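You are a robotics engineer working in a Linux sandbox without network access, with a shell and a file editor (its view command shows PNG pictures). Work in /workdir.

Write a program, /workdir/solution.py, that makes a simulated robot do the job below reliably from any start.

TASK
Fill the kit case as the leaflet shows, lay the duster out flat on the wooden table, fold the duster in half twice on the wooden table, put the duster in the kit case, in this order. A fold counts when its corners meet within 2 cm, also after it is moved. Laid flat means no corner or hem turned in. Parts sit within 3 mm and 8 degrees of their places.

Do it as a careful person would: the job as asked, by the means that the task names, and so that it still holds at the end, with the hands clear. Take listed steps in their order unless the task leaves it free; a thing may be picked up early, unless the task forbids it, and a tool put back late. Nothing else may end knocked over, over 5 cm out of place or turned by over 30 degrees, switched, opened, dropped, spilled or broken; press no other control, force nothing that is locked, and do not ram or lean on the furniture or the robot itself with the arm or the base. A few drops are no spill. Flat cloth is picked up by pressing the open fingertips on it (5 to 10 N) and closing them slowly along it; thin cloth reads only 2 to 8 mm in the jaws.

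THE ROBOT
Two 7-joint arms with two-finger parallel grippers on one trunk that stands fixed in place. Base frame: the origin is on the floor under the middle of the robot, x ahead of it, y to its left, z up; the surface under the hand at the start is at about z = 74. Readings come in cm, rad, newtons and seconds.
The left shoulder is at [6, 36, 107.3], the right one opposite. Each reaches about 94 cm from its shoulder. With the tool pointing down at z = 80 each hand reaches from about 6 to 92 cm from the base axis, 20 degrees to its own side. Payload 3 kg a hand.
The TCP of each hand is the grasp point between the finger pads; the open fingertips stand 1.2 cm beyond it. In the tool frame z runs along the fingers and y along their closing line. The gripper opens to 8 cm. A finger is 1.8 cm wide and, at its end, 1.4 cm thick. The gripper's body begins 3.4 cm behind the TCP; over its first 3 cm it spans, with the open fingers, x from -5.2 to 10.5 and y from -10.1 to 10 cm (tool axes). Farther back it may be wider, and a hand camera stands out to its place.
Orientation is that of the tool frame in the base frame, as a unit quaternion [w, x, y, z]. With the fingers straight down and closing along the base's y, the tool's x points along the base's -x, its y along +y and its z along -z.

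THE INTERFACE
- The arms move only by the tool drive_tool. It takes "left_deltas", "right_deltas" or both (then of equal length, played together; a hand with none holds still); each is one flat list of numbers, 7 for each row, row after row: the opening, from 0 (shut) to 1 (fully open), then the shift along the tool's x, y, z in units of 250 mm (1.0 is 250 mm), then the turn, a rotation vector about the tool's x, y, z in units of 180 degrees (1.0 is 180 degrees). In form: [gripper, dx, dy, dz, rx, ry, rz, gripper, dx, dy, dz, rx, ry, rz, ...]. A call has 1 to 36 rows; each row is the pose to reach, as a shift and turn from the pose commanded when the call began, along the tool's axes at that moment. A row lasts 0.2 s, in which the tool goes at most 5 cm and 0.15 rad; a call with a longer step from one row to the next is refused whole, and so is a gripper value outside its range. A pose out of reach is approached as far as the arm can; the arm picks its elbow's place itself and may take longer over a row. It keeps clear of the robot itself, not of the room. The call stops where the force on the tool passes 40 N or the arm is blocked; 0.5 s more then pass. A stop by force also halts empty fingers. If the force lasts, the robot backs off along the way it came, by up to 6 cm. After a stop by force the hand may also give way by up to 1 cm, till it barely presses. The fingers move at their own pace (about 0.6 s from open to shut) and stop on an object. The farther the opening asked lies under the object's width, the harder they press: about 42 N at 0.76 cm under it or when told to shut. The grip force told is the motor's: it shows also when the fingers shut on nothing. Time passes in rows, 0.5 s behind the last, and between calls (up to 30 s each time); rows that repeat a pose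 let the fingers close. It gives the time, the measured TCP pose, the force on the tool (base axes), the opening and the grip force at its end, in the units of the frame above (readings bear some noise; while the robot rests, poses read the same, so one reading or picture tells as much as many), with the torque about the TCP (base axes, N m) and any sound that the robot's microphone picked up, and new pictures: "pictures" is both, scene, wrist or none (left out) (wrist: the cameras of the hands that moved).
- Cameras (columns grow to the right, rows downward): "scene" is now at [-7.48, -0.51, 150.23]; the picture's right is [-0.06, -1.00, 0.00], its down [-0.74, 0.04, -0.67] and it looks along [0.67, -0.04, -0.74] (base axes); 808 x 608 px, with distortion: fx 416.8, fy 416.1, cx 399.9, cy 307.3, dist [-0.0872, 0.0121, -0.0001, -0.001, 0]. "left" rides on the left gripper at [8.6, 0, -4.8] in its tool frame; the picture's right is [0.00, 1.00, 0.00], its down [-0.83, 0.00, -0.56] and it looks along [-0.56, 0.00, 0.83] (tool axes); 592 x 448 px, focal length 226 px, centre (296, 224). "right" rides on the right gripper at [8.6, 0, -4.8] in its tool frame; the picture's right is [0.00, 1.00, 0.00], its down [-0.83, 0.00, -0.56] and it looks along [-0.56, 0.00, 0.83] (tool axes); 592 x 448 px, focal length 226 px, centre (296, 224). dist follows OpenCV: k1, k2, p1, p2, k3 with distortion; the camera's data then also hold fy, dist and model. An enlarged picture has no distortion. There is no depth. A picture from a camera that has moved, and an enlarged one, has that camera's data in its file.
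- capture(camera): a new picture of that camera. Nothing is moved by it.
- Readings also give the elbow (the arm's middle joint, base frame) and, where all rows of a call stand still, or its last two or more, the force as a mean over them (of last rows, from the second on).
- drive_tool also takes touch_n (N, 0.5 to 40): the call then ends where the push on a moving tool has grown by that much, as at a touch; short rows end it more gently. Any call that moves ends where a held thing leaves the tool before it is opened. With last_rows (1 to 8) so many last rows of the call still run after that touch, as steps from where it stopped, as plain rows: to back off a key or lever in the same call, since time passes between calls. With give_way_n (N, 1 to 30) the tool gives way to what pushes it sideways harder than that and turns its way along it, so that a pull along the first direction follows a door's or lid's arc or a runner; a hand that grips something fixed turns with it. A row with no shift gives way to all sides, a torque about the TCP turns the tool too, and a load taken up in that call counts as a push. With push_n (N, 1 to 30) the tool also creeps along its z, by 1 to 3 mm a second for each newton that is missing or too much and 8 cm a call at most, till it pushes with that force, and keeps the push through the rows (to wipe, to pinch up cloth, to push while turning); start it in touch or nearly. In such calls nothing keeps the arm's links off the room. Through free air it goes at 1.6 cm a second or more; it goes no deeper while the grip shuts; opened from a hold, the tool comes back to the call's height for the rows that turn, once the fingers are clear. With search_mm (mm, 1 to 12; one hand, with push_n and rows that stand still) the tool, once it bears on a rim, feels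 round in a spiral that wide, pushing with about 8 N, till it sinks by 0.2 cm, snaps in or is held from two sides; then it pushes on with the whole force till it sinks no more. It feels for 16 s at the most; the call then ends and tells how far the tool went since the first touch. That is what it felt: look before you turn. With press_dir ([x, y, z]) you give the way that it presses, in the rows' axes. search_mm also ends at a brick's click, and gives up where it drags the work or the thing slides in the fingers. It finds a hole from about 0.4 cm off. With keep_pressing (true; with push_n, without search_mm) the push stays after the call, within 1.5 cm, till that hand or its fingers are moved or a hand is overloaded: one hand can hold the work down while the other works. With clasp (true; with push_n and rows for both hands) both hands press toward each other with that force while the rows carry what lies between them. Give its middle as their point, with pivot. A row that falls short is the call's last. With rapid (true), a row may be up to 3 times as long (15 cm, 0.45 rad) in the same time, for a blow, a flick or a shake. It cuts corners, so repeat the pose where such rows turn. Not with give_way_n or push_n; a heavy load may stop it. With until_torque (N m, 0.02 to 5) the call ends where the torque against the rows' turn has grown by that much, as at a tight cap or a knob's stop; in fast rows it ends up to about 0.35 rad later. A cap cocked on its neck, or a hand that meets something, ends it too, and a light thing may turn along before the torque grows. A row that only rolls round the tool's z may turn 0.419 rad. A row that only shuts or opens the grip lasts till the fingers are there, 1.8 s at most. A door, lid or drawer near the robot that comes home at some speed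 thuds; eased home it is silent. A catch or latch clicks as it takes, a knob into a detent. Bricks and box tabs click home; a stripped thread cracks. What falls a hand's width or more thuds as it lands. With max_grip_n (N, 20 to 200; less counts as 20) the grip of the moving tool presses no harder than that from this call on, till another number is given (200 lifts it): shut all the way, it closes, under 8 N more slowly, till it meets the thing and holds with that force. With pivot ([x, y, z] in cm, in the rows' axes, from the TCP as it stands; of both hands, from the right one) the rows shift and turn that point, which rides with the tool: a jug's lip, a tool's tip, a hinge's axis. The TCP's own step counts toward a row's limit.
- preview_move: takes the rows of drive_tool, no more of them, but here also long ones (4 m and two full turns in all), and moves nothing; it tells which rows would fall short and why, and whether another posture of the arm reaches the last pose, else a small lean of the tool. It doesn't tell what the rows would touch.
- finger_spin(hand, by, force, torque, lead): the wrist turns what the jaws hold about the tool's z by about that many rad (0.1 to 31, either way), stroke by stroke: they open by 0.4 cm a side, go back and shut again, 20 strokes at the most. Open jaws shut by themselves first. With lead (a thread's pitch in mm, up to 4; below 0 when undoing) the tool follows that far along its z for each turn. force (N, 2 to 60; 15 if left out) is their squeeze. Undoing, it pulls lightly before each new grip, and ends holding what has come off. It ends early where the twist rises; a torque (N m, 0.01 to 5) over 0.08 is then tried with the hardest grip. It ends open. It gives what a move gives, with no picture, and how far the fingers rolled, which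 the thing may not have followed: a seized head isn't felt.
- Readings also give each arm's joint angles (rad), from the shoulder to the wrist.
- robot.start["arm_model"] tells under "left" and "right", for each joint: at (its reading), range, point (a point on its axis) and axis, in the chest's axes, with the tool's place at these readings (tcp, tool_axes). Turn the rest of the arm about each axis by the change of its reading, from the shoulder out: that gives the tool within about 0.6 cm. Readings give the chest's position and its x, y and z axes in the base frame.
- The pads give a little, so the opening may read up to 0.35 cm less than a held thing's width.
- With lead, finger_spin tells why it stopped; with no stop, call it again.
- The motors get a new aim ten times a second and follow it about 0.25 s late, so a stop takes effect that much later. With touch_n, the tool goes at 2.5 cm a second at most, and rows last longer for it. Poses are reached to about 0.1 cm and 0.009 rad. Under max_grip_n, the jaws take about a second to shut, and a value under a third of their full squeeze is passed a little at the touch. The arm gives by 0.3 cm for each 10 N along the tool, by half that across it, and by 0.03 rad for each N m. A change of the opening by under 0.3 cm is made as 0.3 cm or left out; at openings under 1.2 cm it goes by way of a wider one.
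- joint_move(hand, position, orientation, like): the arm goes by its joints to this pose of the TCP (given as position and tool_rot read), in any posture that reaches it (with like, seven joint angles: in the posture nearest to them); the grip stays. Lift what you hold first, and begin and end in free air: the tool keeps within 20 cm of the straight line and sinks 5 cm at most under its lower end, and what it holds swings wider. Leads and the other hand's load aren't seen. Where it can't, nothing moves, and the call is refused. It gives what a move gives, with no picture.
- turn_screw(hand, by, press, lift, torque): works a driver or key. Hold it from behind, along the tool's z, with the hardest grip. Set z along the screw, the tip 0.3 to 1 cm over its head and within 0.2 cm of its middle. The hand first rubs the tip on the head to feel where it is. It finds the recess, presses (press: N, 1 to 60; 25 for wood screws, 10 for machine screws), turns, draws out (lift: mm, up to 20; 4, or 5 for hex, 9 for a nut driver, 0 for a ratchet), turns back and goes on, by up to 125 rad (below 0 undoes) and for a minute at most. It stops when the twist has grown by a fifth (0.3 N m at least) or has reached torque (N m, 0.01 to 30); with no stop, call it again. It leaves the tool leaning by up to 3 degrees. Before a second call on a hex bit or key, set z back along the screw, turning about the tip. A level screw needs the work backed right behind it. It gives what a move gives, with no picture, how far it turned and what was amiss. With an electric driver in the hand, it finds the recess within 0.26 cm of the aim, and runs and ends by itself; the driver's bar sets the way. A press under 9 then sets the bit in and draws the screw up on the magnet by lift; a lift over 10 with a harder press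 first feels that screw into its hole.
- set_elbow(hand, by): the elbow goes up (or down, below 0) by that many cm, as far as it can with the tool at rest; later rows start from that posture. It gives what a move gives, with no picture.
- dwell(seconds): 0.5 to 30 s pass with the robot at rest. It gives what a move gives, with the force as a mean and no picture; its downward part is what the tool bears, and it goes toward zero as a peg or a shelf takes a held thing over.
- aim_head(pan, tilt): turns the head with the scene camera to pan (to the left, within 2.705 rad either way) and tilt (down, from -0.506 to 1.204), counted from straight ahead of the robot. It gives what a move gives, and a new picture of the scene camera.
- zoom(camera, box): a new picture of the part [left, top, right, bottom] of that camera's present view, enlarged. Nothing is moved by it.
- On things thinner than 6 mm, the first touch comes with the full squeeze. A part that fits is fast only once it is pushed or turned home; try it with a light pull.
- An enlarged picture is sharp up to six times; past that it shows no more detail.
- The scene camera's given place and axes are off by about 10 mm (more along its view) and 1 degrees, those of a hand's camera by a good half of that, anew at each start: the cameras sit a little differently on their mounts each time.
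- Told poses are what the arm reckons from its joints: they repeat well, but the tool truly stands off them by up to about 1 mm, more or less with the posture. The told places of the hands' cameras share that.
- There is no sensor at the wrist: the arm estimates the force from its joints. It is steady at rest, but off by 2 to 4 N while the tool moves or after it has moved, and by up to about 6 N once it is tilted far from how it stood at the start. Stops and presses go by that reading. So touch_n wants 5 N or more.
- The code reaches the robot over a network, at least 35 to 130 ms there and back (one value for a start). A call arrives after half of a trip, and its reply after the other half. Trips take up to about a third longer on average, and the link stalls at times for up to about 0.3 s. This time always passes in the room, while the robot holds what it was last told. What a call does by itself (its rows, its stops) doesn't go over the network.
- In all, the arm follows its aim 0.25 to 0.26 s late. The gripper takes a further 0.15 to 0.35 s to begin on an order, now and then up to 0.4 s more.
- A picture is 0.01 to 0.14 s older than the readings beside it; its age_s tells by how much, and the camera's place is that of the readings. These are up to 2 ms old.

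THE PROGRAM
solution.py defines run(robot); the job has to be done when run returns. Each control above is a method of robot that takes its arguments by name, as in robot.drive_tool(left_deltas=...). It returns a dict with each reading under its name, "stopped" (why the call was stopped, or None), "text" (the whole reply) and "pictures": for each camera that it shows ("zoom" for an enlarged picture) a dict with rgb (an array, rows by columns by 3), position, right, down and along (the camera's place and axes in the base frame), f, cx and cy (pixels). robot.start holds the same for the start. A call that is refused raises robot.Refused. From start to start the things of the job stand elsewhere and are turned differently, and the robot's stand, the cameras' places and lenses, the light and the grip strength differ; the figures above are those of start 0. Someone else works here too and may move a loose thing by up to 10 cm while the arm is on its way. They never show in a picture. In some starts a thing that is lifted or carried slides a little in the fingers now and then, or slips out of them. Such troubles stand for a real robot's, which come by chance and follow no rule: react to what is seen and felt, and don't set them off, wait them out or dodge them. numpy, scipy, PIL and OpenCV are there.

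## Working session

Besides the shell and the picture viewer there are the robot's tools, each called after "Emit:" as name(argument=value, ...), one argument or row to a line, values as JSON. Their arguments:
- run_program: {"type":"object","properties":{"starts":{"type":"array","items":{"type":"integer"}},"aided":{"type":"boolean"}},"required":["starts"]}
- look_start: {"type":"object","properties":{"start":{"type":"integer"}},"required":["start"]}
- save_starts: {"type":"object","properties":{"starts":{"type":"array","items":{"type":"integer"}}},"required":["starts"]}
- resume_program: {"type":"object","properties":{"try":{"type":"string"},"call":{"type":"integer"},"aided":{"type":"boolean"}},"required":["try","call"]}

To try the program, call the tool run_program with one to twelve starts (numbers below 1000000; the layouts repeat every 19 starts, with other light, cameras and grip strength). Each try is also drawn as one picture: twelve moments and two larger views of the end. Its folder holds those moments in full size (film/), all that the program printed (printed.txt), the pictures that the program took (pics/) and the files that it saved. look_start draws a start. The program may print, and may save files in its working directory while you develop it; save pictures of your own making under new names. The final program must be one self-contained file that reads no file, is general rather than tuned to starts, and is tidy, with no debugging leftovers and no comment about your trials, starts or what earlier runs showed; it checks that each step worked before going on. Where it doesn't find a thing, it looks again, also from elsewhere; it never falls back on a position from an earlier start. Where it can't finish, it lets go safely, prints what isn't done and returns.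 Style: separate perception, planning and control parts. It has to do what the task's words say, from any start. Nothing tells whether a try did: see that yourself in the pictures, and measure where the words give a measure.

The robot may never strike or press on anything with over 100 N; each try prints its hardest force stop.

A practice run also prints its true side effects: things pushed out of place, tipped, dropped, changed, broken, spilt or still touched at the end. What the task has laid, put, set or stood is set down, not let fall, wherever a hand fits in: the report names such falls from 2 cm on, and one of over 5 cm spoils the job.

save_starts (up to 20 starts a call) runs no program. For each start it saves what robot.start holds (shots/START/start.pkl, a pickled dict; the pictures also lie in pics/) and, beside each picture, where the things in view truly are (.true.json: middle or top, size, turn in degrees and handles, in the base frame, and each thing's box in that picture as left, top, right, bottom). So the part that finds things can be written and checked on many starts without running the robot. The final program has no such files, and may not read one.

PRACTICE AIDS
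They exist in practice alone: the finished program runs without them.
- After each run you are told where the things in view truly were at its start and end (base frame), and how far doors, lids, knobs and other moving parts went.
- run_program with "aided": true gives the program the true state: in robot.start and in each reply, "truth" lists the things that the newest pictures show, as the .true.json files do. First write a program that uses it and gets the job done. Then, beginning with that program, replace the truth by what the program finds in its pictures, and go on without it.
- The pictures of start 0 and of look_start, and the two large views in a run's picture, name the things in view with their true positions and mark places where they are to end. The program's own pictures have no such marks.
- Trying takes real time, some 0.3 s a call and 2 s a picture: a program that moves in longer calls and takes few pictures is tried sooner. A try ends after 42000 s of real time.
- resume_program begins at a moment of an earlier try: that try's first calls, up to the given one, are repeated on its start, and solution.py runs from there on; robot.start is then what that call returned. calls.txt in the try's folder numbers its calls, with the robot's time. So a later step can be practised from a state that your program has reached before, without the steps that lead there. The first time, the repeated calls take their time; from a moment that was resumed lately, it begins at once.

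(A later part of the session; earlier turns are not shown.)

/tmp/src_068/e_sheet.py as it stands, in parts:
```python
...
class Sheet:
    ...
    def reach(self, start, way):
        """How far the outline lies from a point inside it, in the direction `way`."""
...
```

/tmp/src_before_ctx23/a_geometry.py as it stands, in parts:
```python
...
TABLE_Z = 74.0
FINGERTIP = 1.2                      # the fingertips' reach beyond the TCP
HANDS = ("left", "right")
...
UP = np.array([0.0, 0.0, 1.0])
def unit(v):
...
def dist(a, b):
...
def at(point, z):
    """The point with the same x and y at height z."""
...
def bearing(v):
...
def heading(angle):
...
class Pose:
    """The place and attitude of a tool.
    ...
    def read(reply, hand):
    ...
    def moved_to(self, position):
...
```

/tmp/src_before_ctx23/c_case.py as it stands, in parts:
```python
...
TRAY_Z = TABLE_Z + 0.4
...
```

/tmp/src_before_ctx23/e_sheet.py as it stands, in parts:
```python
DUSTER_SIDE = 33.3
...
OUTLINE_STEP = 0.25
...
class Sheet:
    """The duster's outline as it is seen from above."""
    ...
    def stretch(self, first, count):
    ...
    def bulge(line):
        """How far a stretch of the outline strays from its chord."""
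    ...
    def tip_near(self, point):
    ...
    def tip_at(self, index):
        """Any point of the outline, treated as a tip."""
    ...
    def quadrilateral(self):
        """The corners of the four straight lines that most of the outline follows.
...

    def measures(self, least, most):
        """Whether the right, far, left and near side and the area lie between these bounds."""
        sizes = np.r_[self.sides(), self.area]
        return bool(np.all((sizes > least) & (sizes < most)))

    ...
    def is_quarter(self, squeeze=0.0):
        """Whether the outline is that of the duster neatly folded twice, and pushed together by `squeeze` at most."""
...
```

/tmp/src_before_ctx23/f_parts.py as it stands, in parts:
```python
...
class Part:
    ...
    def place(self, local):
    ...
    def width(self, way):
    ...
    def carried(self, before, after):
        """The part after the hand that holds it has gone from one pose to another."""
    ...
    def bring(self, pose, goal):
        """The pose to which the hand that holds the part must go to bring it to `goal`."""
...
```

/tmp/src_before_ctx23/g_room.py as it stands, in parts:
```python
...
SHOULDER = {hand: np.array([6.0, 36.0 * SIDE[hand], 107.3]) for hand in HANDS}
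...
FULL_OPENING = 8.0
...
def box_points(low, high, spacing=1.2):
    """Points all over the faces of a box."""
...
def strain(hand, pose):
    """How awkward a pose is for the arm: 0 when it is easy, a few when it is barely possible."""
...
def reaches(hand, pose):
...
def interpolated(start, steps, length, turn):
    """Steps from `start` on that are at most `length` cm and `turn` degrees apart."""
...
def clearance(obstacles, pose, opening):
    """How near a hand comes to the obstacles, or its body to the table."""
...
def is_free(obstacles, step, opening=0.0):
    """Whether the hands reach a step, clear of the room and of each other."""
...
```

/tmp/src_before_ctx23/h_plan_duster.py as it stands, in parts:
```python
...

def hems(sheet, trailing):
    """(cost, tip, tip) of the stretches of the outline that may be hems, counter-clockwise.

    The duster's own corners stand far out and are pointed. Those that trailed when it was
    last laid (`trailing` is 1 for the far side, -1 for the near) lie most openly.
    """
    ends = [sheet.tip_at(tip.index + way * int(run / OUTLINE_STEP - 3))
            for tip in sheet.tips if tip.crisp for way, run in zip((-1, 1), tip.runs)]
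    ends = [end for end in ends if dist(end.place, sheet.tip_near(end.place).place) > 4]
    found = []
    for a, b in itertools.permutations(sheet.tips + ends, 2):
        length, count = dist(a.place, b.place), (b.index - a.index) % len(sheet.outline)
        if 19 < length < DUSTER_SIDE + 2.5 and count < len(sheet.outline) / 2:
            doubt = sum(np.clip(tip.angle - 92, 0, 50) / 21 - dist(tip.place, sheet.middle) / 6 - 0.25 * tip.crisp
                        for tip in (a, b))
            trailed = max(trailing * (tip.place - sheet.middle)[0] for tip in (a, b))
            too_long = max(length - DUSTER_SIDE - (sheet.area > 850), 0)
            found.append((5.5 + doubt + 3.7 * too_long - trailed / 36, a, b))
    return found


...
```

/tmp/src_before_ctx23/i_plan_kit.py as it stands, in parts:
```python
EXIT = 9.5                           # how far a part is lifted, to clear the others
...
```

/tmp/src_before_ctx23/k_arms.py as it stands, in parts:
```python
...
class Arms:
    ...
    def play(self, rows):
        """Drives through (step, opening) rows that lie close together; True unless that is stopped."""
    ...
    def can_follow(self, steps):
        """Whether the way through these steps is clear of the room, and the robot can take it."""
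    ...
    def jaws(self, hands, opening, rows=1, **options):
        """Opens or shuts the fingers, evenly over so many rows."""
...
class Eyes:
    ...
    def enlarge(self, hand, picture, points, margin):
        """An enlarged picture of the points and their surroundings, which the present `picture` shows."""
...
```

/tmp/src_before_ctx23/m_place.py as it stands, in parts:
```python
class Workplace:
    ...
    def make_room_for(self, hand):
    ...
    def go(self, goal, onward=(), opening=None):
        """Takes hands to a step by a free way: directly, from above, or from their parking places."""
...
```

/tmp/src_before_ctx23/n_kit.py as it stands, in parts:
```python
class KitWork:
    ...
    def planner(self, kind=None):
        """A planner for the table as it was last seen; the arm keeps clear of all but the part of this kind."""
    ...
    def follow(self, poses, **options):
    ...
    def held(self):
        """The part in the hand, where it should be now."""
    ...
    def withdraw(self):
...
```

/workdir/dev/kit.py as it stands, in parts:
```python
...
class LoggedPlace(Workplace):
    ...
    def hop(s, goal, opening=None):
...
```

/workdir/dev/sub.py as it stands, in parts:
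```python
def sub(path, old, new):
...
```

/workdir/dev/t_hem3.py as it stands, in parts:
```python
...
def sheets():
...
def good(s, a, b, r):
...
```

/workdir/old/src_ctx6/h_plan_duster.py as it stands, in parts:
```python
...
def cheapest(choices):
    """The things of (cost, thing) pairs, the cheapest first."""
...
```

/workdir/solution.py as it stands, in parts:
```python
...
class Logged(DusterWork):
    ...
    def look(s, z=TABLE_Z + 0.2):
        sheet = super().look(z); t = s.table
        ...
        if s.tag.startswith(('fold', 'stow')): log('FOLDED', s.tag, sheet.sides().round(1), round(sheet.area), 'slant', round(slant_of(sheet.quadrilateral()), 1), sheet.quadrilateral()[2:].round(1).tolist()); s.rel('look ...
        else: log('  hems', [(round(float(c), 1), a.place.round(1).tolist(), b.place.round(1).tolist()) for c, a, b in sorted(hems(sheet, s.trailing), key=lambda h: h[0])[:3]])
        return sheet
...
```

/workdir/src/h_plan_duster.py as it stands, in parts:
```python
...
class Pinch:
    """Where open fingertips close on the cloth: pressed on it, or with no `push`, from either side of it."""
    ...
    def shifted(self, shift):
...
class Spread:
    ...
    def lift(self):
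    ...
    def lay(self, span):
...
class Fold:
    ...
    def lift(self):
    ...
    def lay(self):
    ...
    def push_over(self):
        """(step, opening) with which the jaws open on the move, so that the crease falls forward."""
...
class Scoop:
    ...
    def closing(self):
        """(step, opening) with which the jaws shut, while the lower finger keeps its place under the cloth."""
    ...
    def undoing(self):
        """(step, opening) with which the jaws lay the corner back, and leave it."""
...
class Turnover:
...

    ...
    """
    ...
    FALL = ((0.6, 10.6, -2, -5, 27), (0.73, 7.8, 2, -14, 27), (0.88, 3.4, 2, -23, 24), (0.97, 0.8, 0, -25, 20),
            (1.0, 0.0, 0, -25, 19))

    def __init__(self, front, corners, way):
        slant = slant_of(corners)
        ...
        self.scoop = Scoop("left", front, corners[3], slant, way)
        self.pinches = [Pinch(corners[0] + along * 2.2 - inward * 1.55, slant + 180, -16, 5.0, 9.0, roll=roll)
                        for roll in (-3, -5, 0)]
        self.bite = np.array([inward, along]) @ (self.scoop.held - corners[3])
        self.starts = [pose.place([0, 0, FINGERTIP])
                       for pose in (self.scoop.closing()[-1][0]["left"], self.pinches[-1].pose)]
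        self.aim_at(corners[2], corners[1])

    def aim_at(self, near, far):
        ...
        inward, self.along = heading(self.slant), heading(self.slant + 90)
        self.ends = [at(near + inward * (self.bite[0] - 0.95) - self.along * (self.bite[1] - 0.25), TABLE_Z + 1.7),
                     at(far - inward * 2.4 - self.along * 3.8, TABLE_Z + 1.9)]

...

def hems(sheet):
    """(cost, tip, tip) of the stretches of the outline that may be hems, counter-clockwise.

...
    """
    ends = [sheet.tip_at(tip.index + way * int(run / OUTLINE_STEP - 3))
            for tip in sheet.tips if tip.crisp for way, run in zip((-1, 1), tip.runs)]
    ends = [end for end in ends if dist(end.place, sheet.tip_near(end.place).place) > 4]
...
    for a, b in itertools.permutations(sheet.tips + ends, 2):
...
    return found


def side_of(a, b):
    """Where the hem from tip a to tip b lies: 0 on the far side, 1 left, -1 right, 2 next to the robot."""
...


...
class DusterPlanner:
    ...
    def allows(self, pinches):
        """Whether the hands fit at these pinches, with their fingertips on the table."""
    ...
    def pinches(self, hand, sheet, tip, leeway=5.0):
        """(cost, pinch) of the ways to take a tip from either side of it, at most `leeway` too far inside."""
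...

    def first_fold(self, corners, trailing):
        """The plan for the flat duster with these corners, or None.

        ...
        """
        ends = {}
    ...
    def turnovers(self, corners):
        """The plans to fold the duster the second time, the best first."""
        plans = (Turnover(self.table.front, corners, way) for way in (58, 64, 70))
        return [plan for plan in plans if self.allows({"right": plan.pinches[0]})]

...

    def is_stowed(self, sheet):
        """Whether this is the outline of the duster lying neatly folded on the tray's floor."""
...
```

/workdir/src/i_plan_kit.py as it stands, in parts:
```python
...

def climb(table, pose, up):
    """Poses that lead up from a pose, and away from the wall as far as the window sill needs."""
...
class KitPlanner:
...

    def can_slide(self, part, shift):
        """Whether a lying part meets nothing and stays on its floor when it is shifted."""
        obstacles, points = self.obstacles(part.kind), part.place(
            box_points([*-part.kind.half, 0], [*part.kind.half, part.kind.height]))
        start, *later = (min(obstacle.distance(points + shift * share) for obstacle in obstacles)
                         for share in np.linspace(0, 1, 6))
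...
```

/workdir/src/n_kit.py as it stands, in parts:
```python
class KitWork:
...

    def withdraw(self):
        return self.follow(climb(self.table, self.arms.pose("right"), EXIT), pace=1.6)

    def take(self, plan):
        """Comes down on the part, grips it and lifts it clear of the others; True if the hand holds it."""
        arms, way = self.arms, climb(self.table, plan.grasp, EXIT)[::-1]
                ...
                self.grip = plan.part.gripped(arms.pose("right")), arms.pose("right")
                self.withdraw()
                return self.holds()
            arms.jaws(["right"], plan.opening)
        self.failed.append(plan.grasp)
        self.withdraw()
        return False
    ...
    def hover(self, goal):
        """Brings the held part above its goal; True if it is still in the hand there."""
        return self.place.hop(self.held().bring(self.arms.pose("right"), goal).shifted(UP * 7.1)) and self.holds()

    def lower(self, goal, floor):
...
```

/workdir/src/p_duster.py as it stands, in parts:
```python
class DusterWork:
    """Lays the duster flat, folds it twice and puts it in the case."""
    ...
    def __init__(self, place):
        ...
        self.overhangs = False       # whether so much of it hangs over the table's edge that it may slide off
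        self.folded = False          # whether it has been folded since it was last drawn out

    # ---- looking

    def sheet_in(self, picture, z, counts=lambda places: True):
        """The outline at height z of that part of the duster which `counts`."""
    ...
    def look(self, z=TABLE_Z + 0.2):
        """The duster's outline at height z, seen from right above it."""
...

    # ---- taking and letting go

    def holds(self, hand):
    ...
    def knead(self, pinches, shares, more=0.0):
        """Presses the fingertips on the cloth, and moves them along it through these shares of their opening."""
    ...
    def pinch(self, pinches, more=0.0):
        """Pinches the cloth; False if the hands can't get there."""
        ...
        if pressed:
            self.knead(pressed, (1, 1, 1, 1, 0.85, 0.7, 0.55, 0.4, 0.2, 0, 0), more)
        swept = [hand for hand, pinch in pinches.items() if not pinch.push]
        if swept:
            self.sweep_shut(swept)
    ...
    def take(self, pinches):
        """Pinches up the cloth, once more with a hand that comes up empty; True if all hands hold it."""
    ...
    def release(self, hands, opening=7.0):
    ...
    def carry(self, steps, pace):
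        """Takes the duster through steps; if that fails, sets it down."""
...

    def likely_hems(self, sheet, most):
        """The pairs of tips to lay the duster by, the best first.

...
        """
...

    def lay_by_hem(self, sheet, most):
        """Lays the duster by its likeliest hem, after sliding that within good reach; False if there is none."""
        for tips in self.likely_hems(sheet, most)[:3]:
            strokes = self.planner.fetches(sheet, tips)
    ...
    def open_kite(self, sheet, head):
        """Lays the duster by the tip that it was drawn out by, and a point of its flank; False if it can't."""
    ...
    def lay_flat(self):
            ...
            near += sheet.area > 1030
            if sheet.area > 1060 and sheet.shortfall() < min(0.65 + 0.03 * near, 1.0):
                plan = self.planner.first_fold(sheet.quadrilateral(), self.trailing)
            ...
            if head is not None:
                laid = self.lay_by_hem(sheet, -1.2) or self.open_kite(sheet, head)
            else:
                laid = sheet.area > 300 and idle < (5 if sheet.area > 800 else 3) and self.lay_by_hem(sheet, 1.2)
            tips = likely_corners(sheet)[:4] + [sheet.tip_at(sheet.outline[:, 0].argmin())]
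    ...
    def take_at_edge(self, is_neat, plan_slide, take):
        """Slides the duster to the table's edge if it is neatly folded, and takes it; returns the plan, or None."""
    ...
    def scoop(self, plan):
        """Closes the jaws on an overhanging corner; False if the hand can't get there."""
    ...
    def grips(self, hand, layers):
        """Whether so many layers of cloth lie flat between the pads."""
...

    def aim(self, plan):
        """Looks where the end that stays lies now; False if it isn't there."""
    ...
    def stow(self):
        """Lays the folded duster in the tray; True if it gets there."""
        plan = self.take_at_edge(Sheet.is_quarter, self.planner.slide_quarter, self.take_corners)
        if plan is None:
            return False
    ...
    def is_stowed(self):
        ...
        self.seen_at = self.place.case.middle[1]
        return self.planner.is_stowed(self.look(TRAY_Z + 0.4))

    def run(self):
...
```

```bash
cd /workdir && cat src/g_room.py && sed -n 1,110p src/a_geometry.py
```

```text
# =====================================================================================
# Planning
# =====================================================================================
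# A step is a dict that gives a pose for one hand or for both.

SHOULDER = {hand: np.array([6.0, 36.0 * SIDE[hand], 107.3]) for hand in HANDS}
WRIST_MIDDLE = {"left": -50.0, "right": 45.0}    # the middle of each wrist's range of yaw
FULL_OPENING = 8.0
SILL_DEPTH, SILL_HEIGHTS = 2.8, (99.4, 103.6)


def cheapest(choices):
    """The things of (cost, thing) pairs, the cheapest first."""
    return [thing for _, thing in sorted(choices, key=lambda choice: choice[0])]


def box_points(low, high, spacing=1.2):
    """Points all over the faces of a box."""
    ticks = [np.linspace(a, b, int(np.ceil((b - a) / spacing)) + 1) for a, b in zip(low, high)]
    points = np.stack(np.meshgrid(*ticks), -1).reshape(-1, 3)
    return points[np.any((points == low) | (points == high), axis=1)]


HAND_BODY = np.vstack([
    box_points((-2.3, -10.2, -5.0), (2.3, 10.2, -3.4)),
    box_points((-3.2, -10.2, -10.2), (3.2, 10.2, -5.0)),
    box_points((-2.6, -10.2, -15.0), (2.6, 10.2, -10.2), 2.4),
    box_points((-5.2, -2.0, -8.6), (-2.0, 2.0, -4.4)),
    box_points((3.0, -1.7, -7.6), (11.0, 1.7, -3.4)),
    [[5 * np.cos(a), 5 * np.sin(a), z] for a in np.arange(0, 6.2, 0.4) for z in range(-26, -10, 3)]])
FINGER = np.vstack([box_points((-0.9, 0.0, -1.0), (0.9, 1.4, FINGERTIP), 0.5),
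                    box_points((-1.05, 0.6, -3.4), (1.05, 2.5, -1.0), 0.6)])


def finger_points(opening):
    finger = FINGER + [0, opening / 2, 0]
    return np.vstack([finger, finger * [1, -1, 1]])


def resting(pose, opening, z):
    """The pose, raised or lowered so that the fingers reach down to z."""
    return pose.shifted(UP * (z - pose.place(finger_points(opening))[:, 2].min()))


def wrist_turn(hand, pose):
    """The pose's yaw, counted from the middle of the wrist's range."""
    return wrap(pose.yaw - bearing(pose.position - SHOULDER[hand]) - WRIST_MIDDLE[hand])


def unwound(hand, pose):
    """The same pose, its yaw told as the wrist reaches it."""
    middle = bearing(pose.position - SHOULDER[hand]) + WRIST_MIDDLE[hand]
    return Pose(pose.position, middle + wrist_turn(hand, pose), *pose.angles[1:])


def arm_stretch(hand, pose):
    """The distance from the shoulder to the wrist: 20 with the arm folded, 72 with it straight."""
    x, y, z = (pose.place([0, 0, -20.7]) - SHOULDER[hand]) @ pose.axes
    return float(np.hypot(np.hypot(x, y) - 8.8, z))


def arm_joints(hand, pose):
    """The places of the elbow when it is up, of the wrist, and of the top of the hand."""
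    shoulder, top = SHOULDER[hand], pose.place([0, 0, -20.7])
    inward = (shoulder - top) @ pose.axes
    wrist = top + pose.axes[:, :2] @ unit(inward[:2]) * 8.8
    way, length = unit(wrist - shoulder), min(dist(wrist, shoulder), 71.9)
    along = (32.7 ** 2 - 39.3 ** 2 + length ** 2) / (2 * length)
    elbow = shoulder + way * along + unit(UP - way * way[2]) * np.sqrt(max(32.7 ** 2 - along ** 2, 0))
    return elbow, wrist, top


def wrist_bend(hand, pose):
    """The angle between the forearm and the fingers. Under 14 the wrist locks, and the arm moves roughly."""
    elbow, wrist, top = arm_joints(hand, pose)
    outward, fingers = at(unit((top - SHOULDER[hand])[:2]), 0), pose.axes[:, 2]
    steeper = np.subtract(*(bearing([-way[2], way @ outward]) for way in (wrist - elbow, fingers))) - 12.1
    return float(np.hypot(max(steeper, 0), np.degrees(np.arcsin(fingers @ np.cross(UP, outward)))))


def strain(hand, pose):
    """How awkward a pose is for the arm: 0 when it is easy, a few when it is barely possible."""
    return ((wrist_turn(hand, pose) / 140) ** 4 + max(arm_stretch(hand, pose) - 66, 0) / 3
            + max(19 - wrist_bend(hand, pose), 0) / 6)


def reaches(hand, pose):
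    return 23 < arm_stretch(hand, pose) < 70.5 and abs(wrist_turn(hand, pose)) < 152


def pulled_into_reach(hand, pose):
    """The pose, shifted toward the shoulder as far as the arm needs."""
    back = at(unit((SHOULDER[hand] - pose.position)[:2]), 0)
    while arm_stretch(hand, pose) > 69 and dist(pose.position[:2], SHOULDER[hand][:2]) > 40:
        pose = pose.shifted(back)
    return pose


def leaned_into_reach(hand, pose):
    """The pose, leaning toward the shoulder or away from it as little as the arm needs."""
    axis, rated = np.cross(UP, SHOULDER[hand] - pose.position), []
    for lean in sorted(range(-36, 37, 2), key=abs):
        leaned = pose.turned(axis, lean)
        beyond = max(abs(arm_stretch(hand, leaned) - 46.75) - 22.25, 0)
        if not beyond and wrist_bend(hand, leaned) > 15 and lean < 12:
            return leaned
        rated.append((beyond, leaned))
    return cheapest(rated)[0]


def interpolated(start, steps, length, turn):
    """Steps from `start` on that are at most `length` cm and `turn` degrees apart."""
    fine = []
    for step in steps:
        legs = {hand: (unwound(hand, start[hand]), unwound(hand, step.get(hand, start[hand])))
                for hand in start}
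        count = 1 + int(max(max(dist(a.position, b.position) / length,
                                (0.3 * np.abs(a.angles - b.angles).sum()
                                 + 0.7 * dist(a.angles, b.angles)) / turn) for a, b in legs.values()))
        fine += [{hand: a.toward(b, (k + 1) / count) for hand, (a, b) in legs.items()}
                 for k in range(count)]
        start = fine[-1]
    return fine


class Solid:
    """A convex obstacle, given by points on its faces and their outward normals."""

    def __init__(self, faces):
        self.normals = np.array([unit(normal) for _, normal in faces])
        self.offsets = np.array([point @ unit(normal) for point, normal in faces])

    @staticmethod
    def box(middle, half, axes):
        return Solid([(middle + sign * axes[:, k] * half[k], sign * axes[:, k])
                      for k in range(3) for sign in (-1, 1)])

    def distance(self, points):
        return float((points @ self.normals.T - self.offsets).max(1).min())


class Post:
    """An upright cylinder as an obstacle."""

    def __init__(self, place, radius, top):
        self.place, self.radius, self.top = np.array(place[:2], float), radius, top

    def distance(self, points):
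        out = np.linalg.norm(points[:, :2] - self.place, axis=1) - self.radius
        return float(np.maximum(out, points[:, 2] - self.top).min())


def fixtures(table):
    """The leaflet, and the wall with its window sill that runs along the table's right edge."""
    right, left = (at(end, TABLE_Z) for end in table.leaflet)
    along = unit(left - right)
    back = np.cross(along, UP)
    face = -back * np.cos(np.radians(LEAFLET_LEAN)) + UP * np.sin(np.radians(LEAFLET_LEAN))
    leaflet = Solid([(right, face), (right, -along), (left, along),
                     (right + back * LEAFLET_DEPTH, back), (right + UP * LEAFLET_HEIGHT, UP)])
    wall = Solid([(np.array([0, table.right, 0]), [0, 1, 0])])
    sill = Solid([(np.array([0, table.right + SILL_DEPTH, 0]), [0, 1, 0]),
                  (UP * SILL_HEIGHTS[0], -UP), (UP * SILL_HEIGHTS[1], UP)])
    return [leaflet, wall, sill]


def case_solids(case):
    """The case's three free walls and its rack."""
    (x, y), rim = CASE_HALF - 0.2, RIM_Z - TABLE_Z
    boxes = [((-x, 0), (0.3, y, rim)), ((0, y), (x, 0.3, rim)), ((0, -y), (x, 0.3, rim)),
             ((RACK_LOW + RACK_HIGH) / 2, (*(RACK_HIGH - RACK_LOW) / 2 + 0.4, RACK_Z - TABLE_Z))]
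    return [Solid.box(case.place(middle, TABLE_Z), half, about(UP, case.yaw)) for middle, half in boxes]


def clearance(obstacles, pose, opening):
    """How near a hand comes to the obstacles, or its body to the table."""
    body = pose.place(HAND_BODY)
    points = np.vstack([body, pose.place(finger_points(opening))])
    return min([body[:, 2].min() - TABLE_Z] + [obstacle.distance(points) for obstacle in obstacles])


def arm_line(hand, pose):
    """Points along the forearm and the wrist."""
    elbow, wrist, top = arm_joints(hand, pose)
    return np.vstack([np.linspace(elbow, wrist, 12), np.linspace(wrist, top, 3),
                      pose.place([[0, 0, z] for z in (-25, -15)])])


def arms_gap(step, spare=0.0):
    """The room left between the two hands, and between the arms with so much to spare."""
    lines = [arm_line(hand, step[hand]) for hand in HANDS]
    left, right = (step[hand].place(HAND_BODY[::3]) for hand in HANDS)
    return float(min(spatial.distance.cdist(*lines).min() - 13 - spare,
                     spatial.distance.cdist(left, right).min() - 0.5,
                     spatial.distance.cdist(left, lines[1]).min() - 7 - spare,
                     spatial.distance.cdist(right, lines[0]).min() - 7 - spare))


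def is_free(obstacles, step, opening=0.0):
    """Whether the hands reach a step, clear of the room and of each other."""
    return (all(reaches(hand, pose) and clearance(obstacles, pose, opening) > 0.5
                for hand, pose in step.items()) and (len(step) < 2 or arms_gap(step) > 1.0))
"""Fill the cleaning kit, lay the duster flat, fold it twice and put it in the case.

Lengths are in cm, angles in degrees, and places in the robot's base frame.
The file has four parts: geometry, perception, planning and control.
"""
import contextlib
import copy
import itertools

import cv2
import numpy as np
from scipy import ndimage, optimize, spatial
from scipy.spatial.transform import Rotation

# =====================================================================================
# Geometry
# =====================================================================================

TABLE_Z = 74.0
FINGERTIP = 1.2                      # the fingertips' reach beyond the TCP
HANDS = ("left", "right")
SIDE = {"left": 1.0, "right": -1.0}
UP = np.array([0.0, 0.0, 1.0])


def unit(v):
    v = np.asarray(v, float)
    return v / max(np.linalg.norm(v), 1e-9)


def dist(a, b):
    return float(np.linalg.norm(np.asarray(a, float) - np.asarray(b, float)))


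def at(point, z):
    """The point with the same x and y at height z."""
    return np.array([point[0], point[1], z], float)


def bearing(v):
    return float(np.degrees(np.arctan2(v[1], v[0])))


def heading(angle):
    return np.array([np.cos(np.radians(angle)), np.sin(np.radians(angle))])


def perp(v):
    return np.array([-v[1], v[0]], float)


def wrap(angle, period=360.0):
    return (angle + period / 2) % period - period / 2


def about(axis, angle):
    return Rotation.from_rotvec(unit(axis) * np.radians(angle)).as_matrix()


def turn_between(a, b):
    return Rotation.from_matrix(a.T @ b).as_rotvec()


def continued(before, turn):
    """The rotation vector `turn`, told the long way round if that goes on from `before`."""
    return min(turn, turn - 2 * np.pi * unit(turn), key=lambda other: dist(other, before))


class Pose:
    """The place and attitude of a tool.

    With no pitch and roll the fingers point down and the hand's camera looks toward the
    bearing `yaw`; the fingers close across that bearing. A positive pitch leans the hand
    away from its camera's side, and roll leans it along its closing line.
    """
    DOWN = np.diag([-1.0, 1.0, -1.0])

    def __init__(self, position, yaw=0.0, pitch=0.0, roll=0.0):
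        self.position = np.array(position, float)
        self.angles = np.array([yaw, pitch, roll], float)
        self.yaw = float(yaw)
        self.axes = Rotation.from_euler("ZYX", self.angles, degrees=True).as_matrix() @ self.DOWN

    @staticmethod
    def from_axes(position, axes):
        return Pose(position, *Rotation.from_matrix(axes @ Pose.DOWN).as_euler("ZYX", degrees=True))

    @staticmethod
    def read(reply, hand):
        w, x, y, z = reply[hand + "_tool_rot"]
        return Pose.from_axes(reply[hand + "_position"], Rotation.from_quat([x, y, z, w]).as_matrix())

    def moved_to(self, position):
        return Pose(position, *self.angles)

    def shifted(self, shift):
        return self.moved_to(self.position + shift)

    def raised_to(self, z):
        return self.moved_to(at(self.position, z))

    def turned(self, axis, angle):
        return Pose.from_axes(self.position, about(axis, angle) @ self.axes)

    def toward(self, other, share):
        return Pose(self.position + (other.position - self.position) * share,
                    *(self.angles + (other.angles - self.angles) * share))

    def place(self, local):
        return self.position + np.asarray(local, float) @ self.axes.T
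```

```bash
cd /workdir && cp -r src /tmp/src_before_ctx23 && cat > /tmp/e1.py <<'EOF'
exec(open('dev/sub.py').read())
H, P, E = 'src/h_plan_duster.py', 'src/p_duster.py', 'src/e_sheet.py'
s = open(H).read(); a, b = s.index('def hems(sheet, trailing):'), s.index('def side_of(a, b):')
s = s[:a] + '''def hems(sheet):
    """(cost, tip, tip) of the stretches of the outline that may be hems, counter-clockwise.

    The duster's own corners stand far out and are pointed. A hem runs fairly straight
    between them, and shows its full length once the duster lies mostly open.
    """
    ends = [sheet.tip_at(tip.index + way * int(run / OUTLINE_STEP - 3))
            for tip in sheet.tips if tip.crisp for way, run in zip((-1, 1), tip.runs)]
    ends = [end for end in ends if dist(end.place, sheet.tip_near(end.place).place) > 4]
    found, openness = [], np.clip((sheet.area - 500) / 300, 0, 1)
    for a, b in itertools.permutations(sheet.tips + ends, 2):
        excess, count = dist(a.place, b.place) - DUSTER_SIDE, (b.index - a.index) % len(sheet.outline)
        if -14 < excess < 3 and count < len(sheet.outline) / 2:
            doubt = sum(np.clip(tip.angle - 92, 0, 50) / 27 - dist(tip.place, sheet.middle) / 7.2 for tip in (a, b))
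            misfit = min(sheet.bulge(sheet.stretch(a.index, count)), 8) + openness * max(-0.8 - excess, 0)
            found.append((3 + doubt + 0.28 * misfit + 3.7 * max(excess - 0.3 - 0.7 * openness, 0), a, b))
    return found


''' + s[b:]
open(H, 'w').write(s)
s = open(P).read(); a, b = s.index('    def likely_hems('), s.index('    def lay_by_hem(')
s = s[:a] + '''    def likely_hems(self, sheet, most):
        """The pairs of tips to lay the duster by, the best first.

        What is turned in at a hem stays so while that hem is held. So the hems take turns, and the
        nearly open duster is turned the same way from one lay to the next: each of them gets to trail.
        """
        costs = {0: 0.0, 1: 0.2, -1: 0.2, 2: 0.6 if sheet.area < 900 else 3.0}
        if self.side is not None:
            costs[2 if self.side == 2 else 0] += 3.0
        if self.side in (1, -1) and sheet.area > 900:
            costs[-self.side] += 1.0
        return cheapest((cost + costs[side_of(a, b)], (a, b)) for cost, a, b in hems(sheet)
                        if max(cost, cost + costs[side_of(a, b)] - 1) < most)

''' + s[b:]
open(P, 'w').write(s)
EOF
python3 /tmp/e1.py && sed -i 's/hems(sheet, s.trailing)/hems(sheet)/' dev/work.py && cat > dev/t_hem6.py <<'EOF'
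exec(open('dev/t_hem3.py').read().split("if __name__")[0])
A = sheets()
D = [s for s in A if s.tag == 'drag' and s.area > 300]
for th in (-1.2, -0.8, -0.4, 0, 0.4):
    B = [(s, min(h, key=lambda x: x[0])) for s in D for h in [hems(s)] if h and min(x[0] for x in h) < th]
    print('drag', len(D), th, len(B), sum(good(s, b[1], b[2], 4) for s, b in B))
w = DusterWork.__new__(DusterWork)
for lo, hi in ((300, 480), (480, 700), (700, 900), (900, 1060)):
    S = [s for s in A if s.tag in ('away', 'toward', 'smooth') and lo < s.area <= hi and s.lay]
    for most in (0.4, 0.8, 1.2):
        res = []
        for s in S:
            r = s.lay; w.side = None if r['before']['tag'] == 'drag' else 2 if r['way'] == 'toward' else 0 if abs(r['turn']) < 45 else int(np.sign(r['turn']))
            h = w.likely_hems(s, most); res.append(h and (side_of(*h[0]), good(s, *h[0], 4)))
        print(lo, hi, most, len(S), 'none', sum(not r for r in res), {k: (sum(r[1] for r in res if r and r[0] == k), sum(1 for r in res if r and r[0] == k)) for k in (0, 1, -1, 2)})
EOF
python3 dev/t_hem6.py | sed 's/np.int64//g'
```

```text
drag 96 -1.2 1 0
drag 96 -0.8 9 0
drag 96 -0.4 20 2
drag 96 0 33 4
drag 96 0.4 50 5
300 480 0.4 85 none 21 {0: ((18), 23), 1: ((13), 14), -1: ((7), 8), 2: ((5), 19)}
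300 480 0.8 85 none 12 {0: ((19), 25), 1: ((14), 16), -1: ((11), 12), 2: ((6), 20)}
300 480 1.2 85 none 2 {0: ((21), 29), 1: ((14), 17), -1: ((14), 15), 2: ((6), 22)}
480 700 0.4 88 none 4 {0: ((20), 23), 1: ((22), 27), -1: ((21), 26), 2: ((6), 8)}
480 700 0.8 88 none 2 {0: ((19), 22), 1: ((22), 27), -1: ((23), 28), 2: ((6), 9)}
480 700 1.2 88 none 1 {0: ((20), 23), 1: ((22), 27), -1: ((23), 29), 2: ((6), 8)}
700 900 0.4 76 none 0 {0: ((5), 7), 1: ((28), 32), -1: ((28), 31), 2: ((4), 6)}
700 900 0.8 76 none 0 {0: ((5), 6), 1: ((28), 33), -1: ((28), 31), 2: ((4), 6)}
700 900 1.2 76 none 0 {0: ((5), 6), 1: ((28), 33), -1: ((28), 31), 2: ((4), 6)}
900 1060 0.4 150 none 0 {0: ((10), 10), 1: ((59), 59), -1: ((81), 81), 2: (0, 0)}
900 1060 0.8 150 none 0 {0: ((10), 10), 1: ((59), 59), -1: ((81), 81), 2: (0, 0)}
900 1060 1.2 150 none 0 {0: ((10), 10), 1: ((59), 59), -1: ((81), 81), 2: (0, 0)}
```

```bash
cd /workdir && cat > /tmp/e2.py <<'EOF'
exec(open('dev/sub.py').read())
H, P, E = 'src/h_plan_duster.py', 'src/p_duster.py', 'src/e_sheet.py'
sub(P, '''    def likely_hems(self, sheet, most):''', '''    def likely_hems(self, sheet):''')
sub(P, '''        return cheapest((cost + costs[side_of(a, b)], (a, b)) for cost, a, b in hems(sheet)
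                        if max(cost, cost + costs[side_of(a, b)] - 1) < most)
''', '''        rated = [(cost + costs[side_of(a, b)], (a, b)) for cost, a, b in hems(sheet) if cost < 1.2]
        return cheapest(choice for choice in rated if choice[0] < 2.2)
''')
sub(P, 'def lay_by_hem(self, sheet, most):', 'def lay_by_hem(self, sheet):')
sub(P, 'self.likely_hems(sheet, most)[:3]', 'self.likely_hems(sheet)[:4]')
sub(P, '''                laid = self.lay_by_hem(sheet, -1.2) or self.open_kite(sheet, head)
''', '''                laid = self.open_kite(sheet, head)
''')
sub(P, 'and self.lay_by_hem(sheet, 1.2)', 'and self.lay_by_hem(sheet)')
sub(P, 'min(0.65 + 0.03 * near, 1.0)', 'min(0.5 + 0.025 * near, 1.0)')
# the pinch of the middle line
sub(P, '''        self.folded = False          # whether it has been folded since it was last drawn out
''', '''        self.folded = False          # whether it has been folded since it was last drawn out
        self.gathered = {}           # for each hand, how thick the cloth was that it last kneaded together
''')
sub(P, '''            self.knead(pressed, (1, 1, 1, 1, 0.85, 0.7, 0.55, 0.4, 0.2, 0, 0), more)
''', '''            self.knead(pressed, (1, 1, 1, 1, 0.85, 0.7, 0.55, 0.4, 0.2, 0, 0), more)
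            self.gathered.update({hand: self.arms.width(hand) for hand in pressed})
''')
s = open(P).read(); a, b = s.index('    def first_fold('), s.index('    def aim(')
s = s[:a] + '''    def take_middle(self, plan):
        """Pinches both ends of the middle line, and once more where the cloth comes up in more than one ridge."""
        if not self.take(plan.pinches):
            return False
        crooked = {hand: pinch for hand, pinch in plan.pinches.items() if self.gathered[hand] > 0.325}
        if not crooked:
            return True
        self.knead(crooked, (0, 0, 0, 0, 0.2, 0.4, 0.55, 0.7, 0.85, 1, 1.1, 1.1))
        return self.take({hand: pinch.shifted(at(heading(pinch.pose.yaw) * -0.5, 0)) for hand, pinch in crooked.items()})

    def first_fold(self, plan):
        """Lays the flat duster down doubled, and pushes its crease over."""
        self.trailing, self.side, self.folded = 0.0, None, True
        if self.take_middle(plan) and self.carry(plan.lift(), 2.2) and self.carry(plan.lay(), 1.6):
            self.arms.play(plan.push_over())
            self.seen_at = plan.centre[1]

    def take_end(self, corners):
        """Takes the right end of the duster, folded once, in both hands; returns the plan for it, or None."""
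        plan = next((plan for plan in self.planner.turnovers(corners) if self.scoop(plan.scoop)), None)
        if plan is None:
            return None
        if self.grips("left", 2) and any(self.pinch({"right": plan.pinch}, more) and self.holds("right")
                                         for more in (0, 3)):
            return plan
        self.release(["right"])
        self.arms.play(plan.scoop.undoing())
        return None

''' + s[b:]
open(P, 'w').write(s)
sub(H, '''        self.pinches = [Pinch(corners[0] + along * 2.2 - inward * 1.55, slant + 180, -16, 5.0, 9.0, roll=roll)
                        for roll in (-3, -5, 0)]
''', '''        self.pinch = Pinch(corners[0] + along * 2.2 - inward * 1.55, slant + 180, -16, 5.0, 9.0, roll=-3)
''')
sub(H, '''        self.starts = [pose.place([0, 0, FINGERTIP])
                       for pose in (self.scoop.closing()[-1][0]["left"], self.pinches[-1].pose)]
''', '''        self.starts = [pose.place([0, 0, FINGERTIP]) for pose in (self.scoop.closing()[-1][0]["left"], self.pinch.pose)]
''')
sub(H, 'self.allows({"right": plan.pinches[0]})', 'self.allows({"right": plan.pinch})')
sub(H, '''self.along * (self.bite[1] - 0.25), TABLE_Z + 1.7),''', '''self.along * (self.bite[1] + 0.2), TABLE_Z + self.RELEASE),''')
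sub(H, '''at(far - inward * 2.4 - self.along * 3.8, TABLE_Z + 1.9)]''', '''at(far - inward * 2.4 - self.along * 4.0, TABLE_Z + 1.9)]''')
sub(H, '''            (1.0, 0.0, 0, -25, 19))
''', '''            (1.0, 0.0, 0, -25, 19))
    RELEASE = 2.3                    # the left fingertips' height in the end; any lower, they crease the corners
''')
# the check of the corners from two sides
sub(E, '''    def measures(self, least, most):''', '''    def reach(self, way):
        """How far the outline reaches in a direction."""
        return float((self.outline @ way).max())

    def measures(self, least, most):''')
sub(H, '''    def is_stowed(self, sheet):''', '''    def view(self, target, way, slope):
        """A step in which a hand's camera looks down on a target along `way`, at this slope from upright; or None."""
        options = []
        for hand, distance, aside in itertools.product(HANDS, (26, 33, 40), (0, -25, 25)):
            pose = Pose((0, 0, 0), bearing(way) + aside, 0)
            pose = pose.moved_to(target + at(-way * slope, 1) * distance / np.hypot(slope, 1) - pose.place(CAMERA))
            if is_free(self.obstacles, {hand: pose}, FULL_OPENING):
                cost = strain(hand, pose) + abs(aside) / 25 + dist(pose.position, SHOULDER[hand]) / 30 + distance / 20
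                options.append((cost, {hand: pose}))
        return cheapest(options)

    def is_stowed(self, sheet):''')
sub(H, '''"""A step in which a hand's camera looks down on a target along `way`, at this slope from upright; or None."""''',
 '''"""Steps in which a hand's camera looks down on a target along `way`, at this slope from upright."""''')
sub(H, 'def view(self, target', 'def views(self, target')
sub('src/g_room.py', '''FULL_OPENING = 8.0
''', '''FULL_OPENING = 8.0
CAMERA = np.array([8.6, 0.0, -4.8])              # in the tool's frame
''')
sub(P, '''    # ---- taking and letting go
''', '''    def seen_reach(self, corner, outward, slope):
        """How far outward the corner of the folded duster seems to reach in a slanting view, or None."""
        for step in self.planner.views(corner, outward * np.sign(slope), abs(slope))[:3]:
            (hand,) = step
            self.place.make_room_for(hand)
            if self.place.go(step, opening=FULL_OPENING):
                picture = self.eyes.enlarge(hand, self.eyes.look(hand), corner[None] - at(outward * 4, 0), 8.0)
                sheet = self.sheet_in(picture, corner[2])
                if sheet.found:
                    return sheet.reach(outward)
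        return None

    def corners_meet(self, sheet, floor):
        """Whether the four corners of the duster, folded twice, lie close on each other.

        One that stands up seems to reach farther when it is seen across the duster than from outside.
        """
        corners = sheet.quadrilateral()
        corner, outward = at(corners[2], floor + 0.1), unit(corners[2] - corners[0])
        across, outside = (self.seen_reach(corner, outward, slope) for slope in (1.0, -0.7))
        return across is None or outside is None or across - outside < 1.7

    # ---- taking and letting go
''')
sub(P, '''        plan = self.take_at_edge(Sheet.is_quarter, self.planner.slide_quarter, self.take_corners)
''', '''        plan = self.take_at_edge(lambda sheet: sheet.is_quarter() and self.corners_meet(sheet, TABLE_Z),
                                 self.planner.slide_quarter, self.take_corners)
''')
sub(P, '''        return self.planner.is_stowed(self.look(TRAY_Z + 0.4))
''', '''        sheet = self.look(TRAY_Z + 0.4)
        return self.planner.is_stowed(sheet) and self.corners_meet(sheet, TRAY_Z)
''')
# the kit: a low carry
K, N = 'src/i_plan_kit.py', 'src/n_kit.py'
sub(K, '''def climb(table, pose, up):''', '''def part_points(part):
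    """Points all over a part."""
    kind = part.kind
    points = box_points([*-kind.half, 0], [*kind.half, kind.height])
    if kind.round:
        points[:, :2] *= kind.half[0] / np.maximum(np.hypot(*points[:, :2].T), kind.half[0])[:, None]
    return part.place(points)


def climb(table, pose, up):''')
sub(K, '''        obstacles, points = self.obstacles(part.kind), part.place(
            box_points([*-part.kind.half, 0], [*part.kind.half, part.kind.height]))
''', '''        obstacles, points = self.obstacles(part.kind), part_points(part)
''')
sub(K, '''    def can_slide(self, part, shift):''', '''    def low_ways(self, part, pose, end):
        """Ways from a pose to the end on which the held part stays low, the lowest first."""
        obstacles = self.obstacles(part.kind)
        for way in (climb(self.table, pose, up)[:bool(up) * 3] + [end] for up in (0, 3.1, 6.3)):
            steps = interpolated({"right": pose}, [{"right": other} for other in way], 1.5, 8.0)
            poses = [step["right"] for step in steps[1:]]
            if all(min(points[:, 2].min() - TABLE_Z - 1, *(obstacle.distance(points) for obstacle in obstacles)) > 0.7
                   and reaches("right", other) and clearance(obstacles, other, 3.0) > 0.5
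                   for other in poses for points in [part_points(part.carried(pose, other))]):
                yield way

    def can_slide(self, part, shift):''')
sub(N, '''        """Comes down on the part, grips it and lifts it clear of the others; True if the hand holds it."""''',
       '''        """Comes down on the part, grips it and lifts it a little; True if the hand holds it."""''')
sub(N, '''                self.withdraw()
                return self.holds()
            arms.jaws(["right"], plan.opening)
        self.failed.append(plan.grasp)
''', '''                if self.withdraw(3.1) and self.holds():
                    return True
            arms.jaws(["right"], plan.opening)
        self.failed += [plan.grasp] * (self.grip is None)
        self.grip = None
''')
sub(N, '''    def withdraw(self):
        return self.follow(climb(self.table, self.arms.pose("right"), EXIT), pace=1.6)
''', '''    def withdraw(self, up=EXIT):
        return self.follow(climb(self.table, self.arms.pose("right"), up), pace=1.6)
''')
sub(N, '''        """Brings the held part above its goal; True if it is still in the hand there."""
        return self.place.hop(self.held().bring(self.arms.pose("right"), goal).shifted(UP * 7.1)) and self.holds()
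''', '''        """Brings the held part above its goal, as low as it can; True if it is still in the hand there."""
        pose, part = self.arms.pose("right"), self.held()
        over = part.bring(pose, goal).shifted(UP * (7.1 if goal.foot[2] > TRAY_Z + 0.5 else 5.0))
        for way in self.planner(part.kind).low_ways(part, pose, over):
            if self.arms.can_follow([{"right": other} for other in way]):
                return self.follow(way, pace=3.0) and self.holds()
        return self.withdraw(max(TABLE_Z + EXIT - part.foot[2], 0.1)) and self.place.hop(over) and self.holds()
''')
EOF
python3 /tmp/e2.py && cat dev/kit.py dev/sub.py && grep -n "def carried" -A8 src/f_parts.py && sed -n 1,83p src/d_table.py | grep -n "right" | head
```

```text
NAMES = dict(bottle='contact fluid bottle', tube='swab tube', tin='polish tin', brush='dust brush', cartridge='cleaning cartridge')
SHOTS = []
def told(kind):
    t = TRUTH.get(NAMES[kind.name]); return t and (t['centre'], t['yaw'], t['tilt'])
def off(part):
    t = TRUTH.get(NAMES[part.kind.name]); return t and ((part.middle - t['centre']).round(2).tolist(), t['tilt'], 0 if part.kind.round else round(wrap(bearing(part.axes[:, 0]) - t['yaw'], 180), 1))
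def shot(tag, kind, picture, arms, **more):
    SHOTS.append(dict(tag=tag, kind=kind and kind.name, picture=raw(picture), pose=(arms.pose('right').position, arms.pose('right').axes), width=arms.width('right'), truth=copy.deepcopy(TRUTH), call=arms.robot.n, **more))
class LoggedPlace(Workplace):
    def case_views(s):
        for p in super().case_views(): shot('over', None, p, s.arms); yield p
    def remeasure_case(s, picture, empty):
        ok = super().remeasure_case(picture, empty); t = TRUTH.get('kit case'); log('CASE', ok, s.case.middle, round(s.case.yaw, 1), t and (t['centre'], t['yaw'] + 90)); return ok
    def hop(s, goal, opening=None):
        ok = super().hop(goal, opening)
        if not ok: log('HOPFAIL', goal.position, goal.angles, s.arms.stopped)
        return ok
class LoggedKit(KitWork):
    def find_parts(s, thorough):
        n = len(SHOTS); super().find_parts(thorough); log('PARTS', len(SHOTS) - n, 'views', 't', s.arms.readings['time'], 'call', s.arms.robot.n, {k.name: (p.foot[:2].round(1).tolist(), round(p.tilt), off(p)) for k, p in s.loose.items()})
    def look_closely(s, expected):
        pic = s.eyes.enlarge("right", s.eyes.look("right"), expected.corners(), 1.5); part, match = find_near(pic, expected)
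        shot('close', expected.kind, pic, s.arms, expect=(expected.foot, expected.axes)); log('CLOSE', expected.kind.name, round(match, 2), 'moved', (part.foot - expected.foot).round(2), 'err', off(part)); return part, match
    def aim(s, plan):
        log('PLAN', plan and (plan.part.kind.name, plan.grasp.position.round(1).tolist(), plan.grasp.angles.round().tolist(), plan.part.bring(plan.grasp, plan.goal).angles.round().tolist(), plan.in_socket)); return super().aim(plan)
    def snap(s, tag):
        if not s.grip: return
        h = s.held(); shot(tag, h.kind, s.eyes.look('right'), s.arms, expect=(h.foot, h.axes)); log(tag.upper(), h.kind.name, s.arms.width('right'), off(h))
    def take(s, plan):
        ok = super().take(plan); log('TAKE', ok, plan.part.kind.name, s.arms.width('right'), round(plan.width, 2)); TRUTH and s.snap('lifted'); return ok
    def hover(s, goal):
        ok = super().hover(goal); TRUTH and s.snap('held'); return ok
    def lower(s, goal, floor):
        super().lower(goal, floor); log('DOWN', goal.kind.name, (s.held().foot - goal.foot).round(2), s.arms.force('right'))
    def push(s, force, **o):
        super().push(force, **o); log('PUSH', force, o, s.held().foot.round(2) if s.grip else s.arms.pose('right').position, s.arms.force('right'))
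    def insert(s, goal):
        ok = super().insert(goal); log('INSERT', ok, goal.kind.name, s.place.case.socket(goal.kind.name)[:2], told(goal.kind)); return ok
    def nudge(s, press, shift):
        log('NUDGE', press.position, press.angles, shift); return super().nudge(press, shift)
    def set_aside(s):
        log('ASIDE'); return super().set_aside()
def keep_shots(place):
    keep('shots', dict(shots=SHOTS, table=vars(place.table), case=(*place.case.middle, place.case.yaw), mount=place.eyes.mount))
def sub(path, old, new):
    s = open(path).read()
    assert s.count(old) == 1, (s.count(old), path, old)
    open(path, 'w').write(s.replace(old, new))
67:    def carried(self, before, after):
68-        """The part after the hand that holds it has gone from one pose to another."""
69-        return self.turned(after.axes @ before.axes.T, before.position).shifted(after.position - before.position)
70-
71-    def bring(self, pose, goal):
72-        """The pose to which the hand that holds the part must go to bring it to `goal`."""
73-        turn = goal.axes @ self.axes.T
74-        return Pose.from_axes(goal.foot + turn @ (pose.position - self.foot), turn @ pose.axes)
75-
8:    """Colour without brightness."""
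21:    return np.all(np.abs(hues(rgb) - hues(WOOD)) < [0.11, 0.2], axis=-1) & (brightness(rgb) > 55)
43:        self.right = places[0, np.flatnonzero(wall).max(initial=0), 1] + plans[0].cell / 2
44:        paper = sum(plan.seen * (brightness(plan.rgb) > 135) * (np.abs(hues(plan.rgb)[..., 1]) < 0.17)
50:        low, high = np.array([self.front, self.right]), np.array([self.back, self.left])
55:        """The right and left end of the straight edge at which the paper begins, and the match."""
72:        right, left = self.leaflet
73:        back = -perp(unit(left - right))
74:        corners = [at(end + back * depth, TABLE_Z + up) for end in (right, left) for depth, up in (
80:    def clear_to(self, right, left):
```

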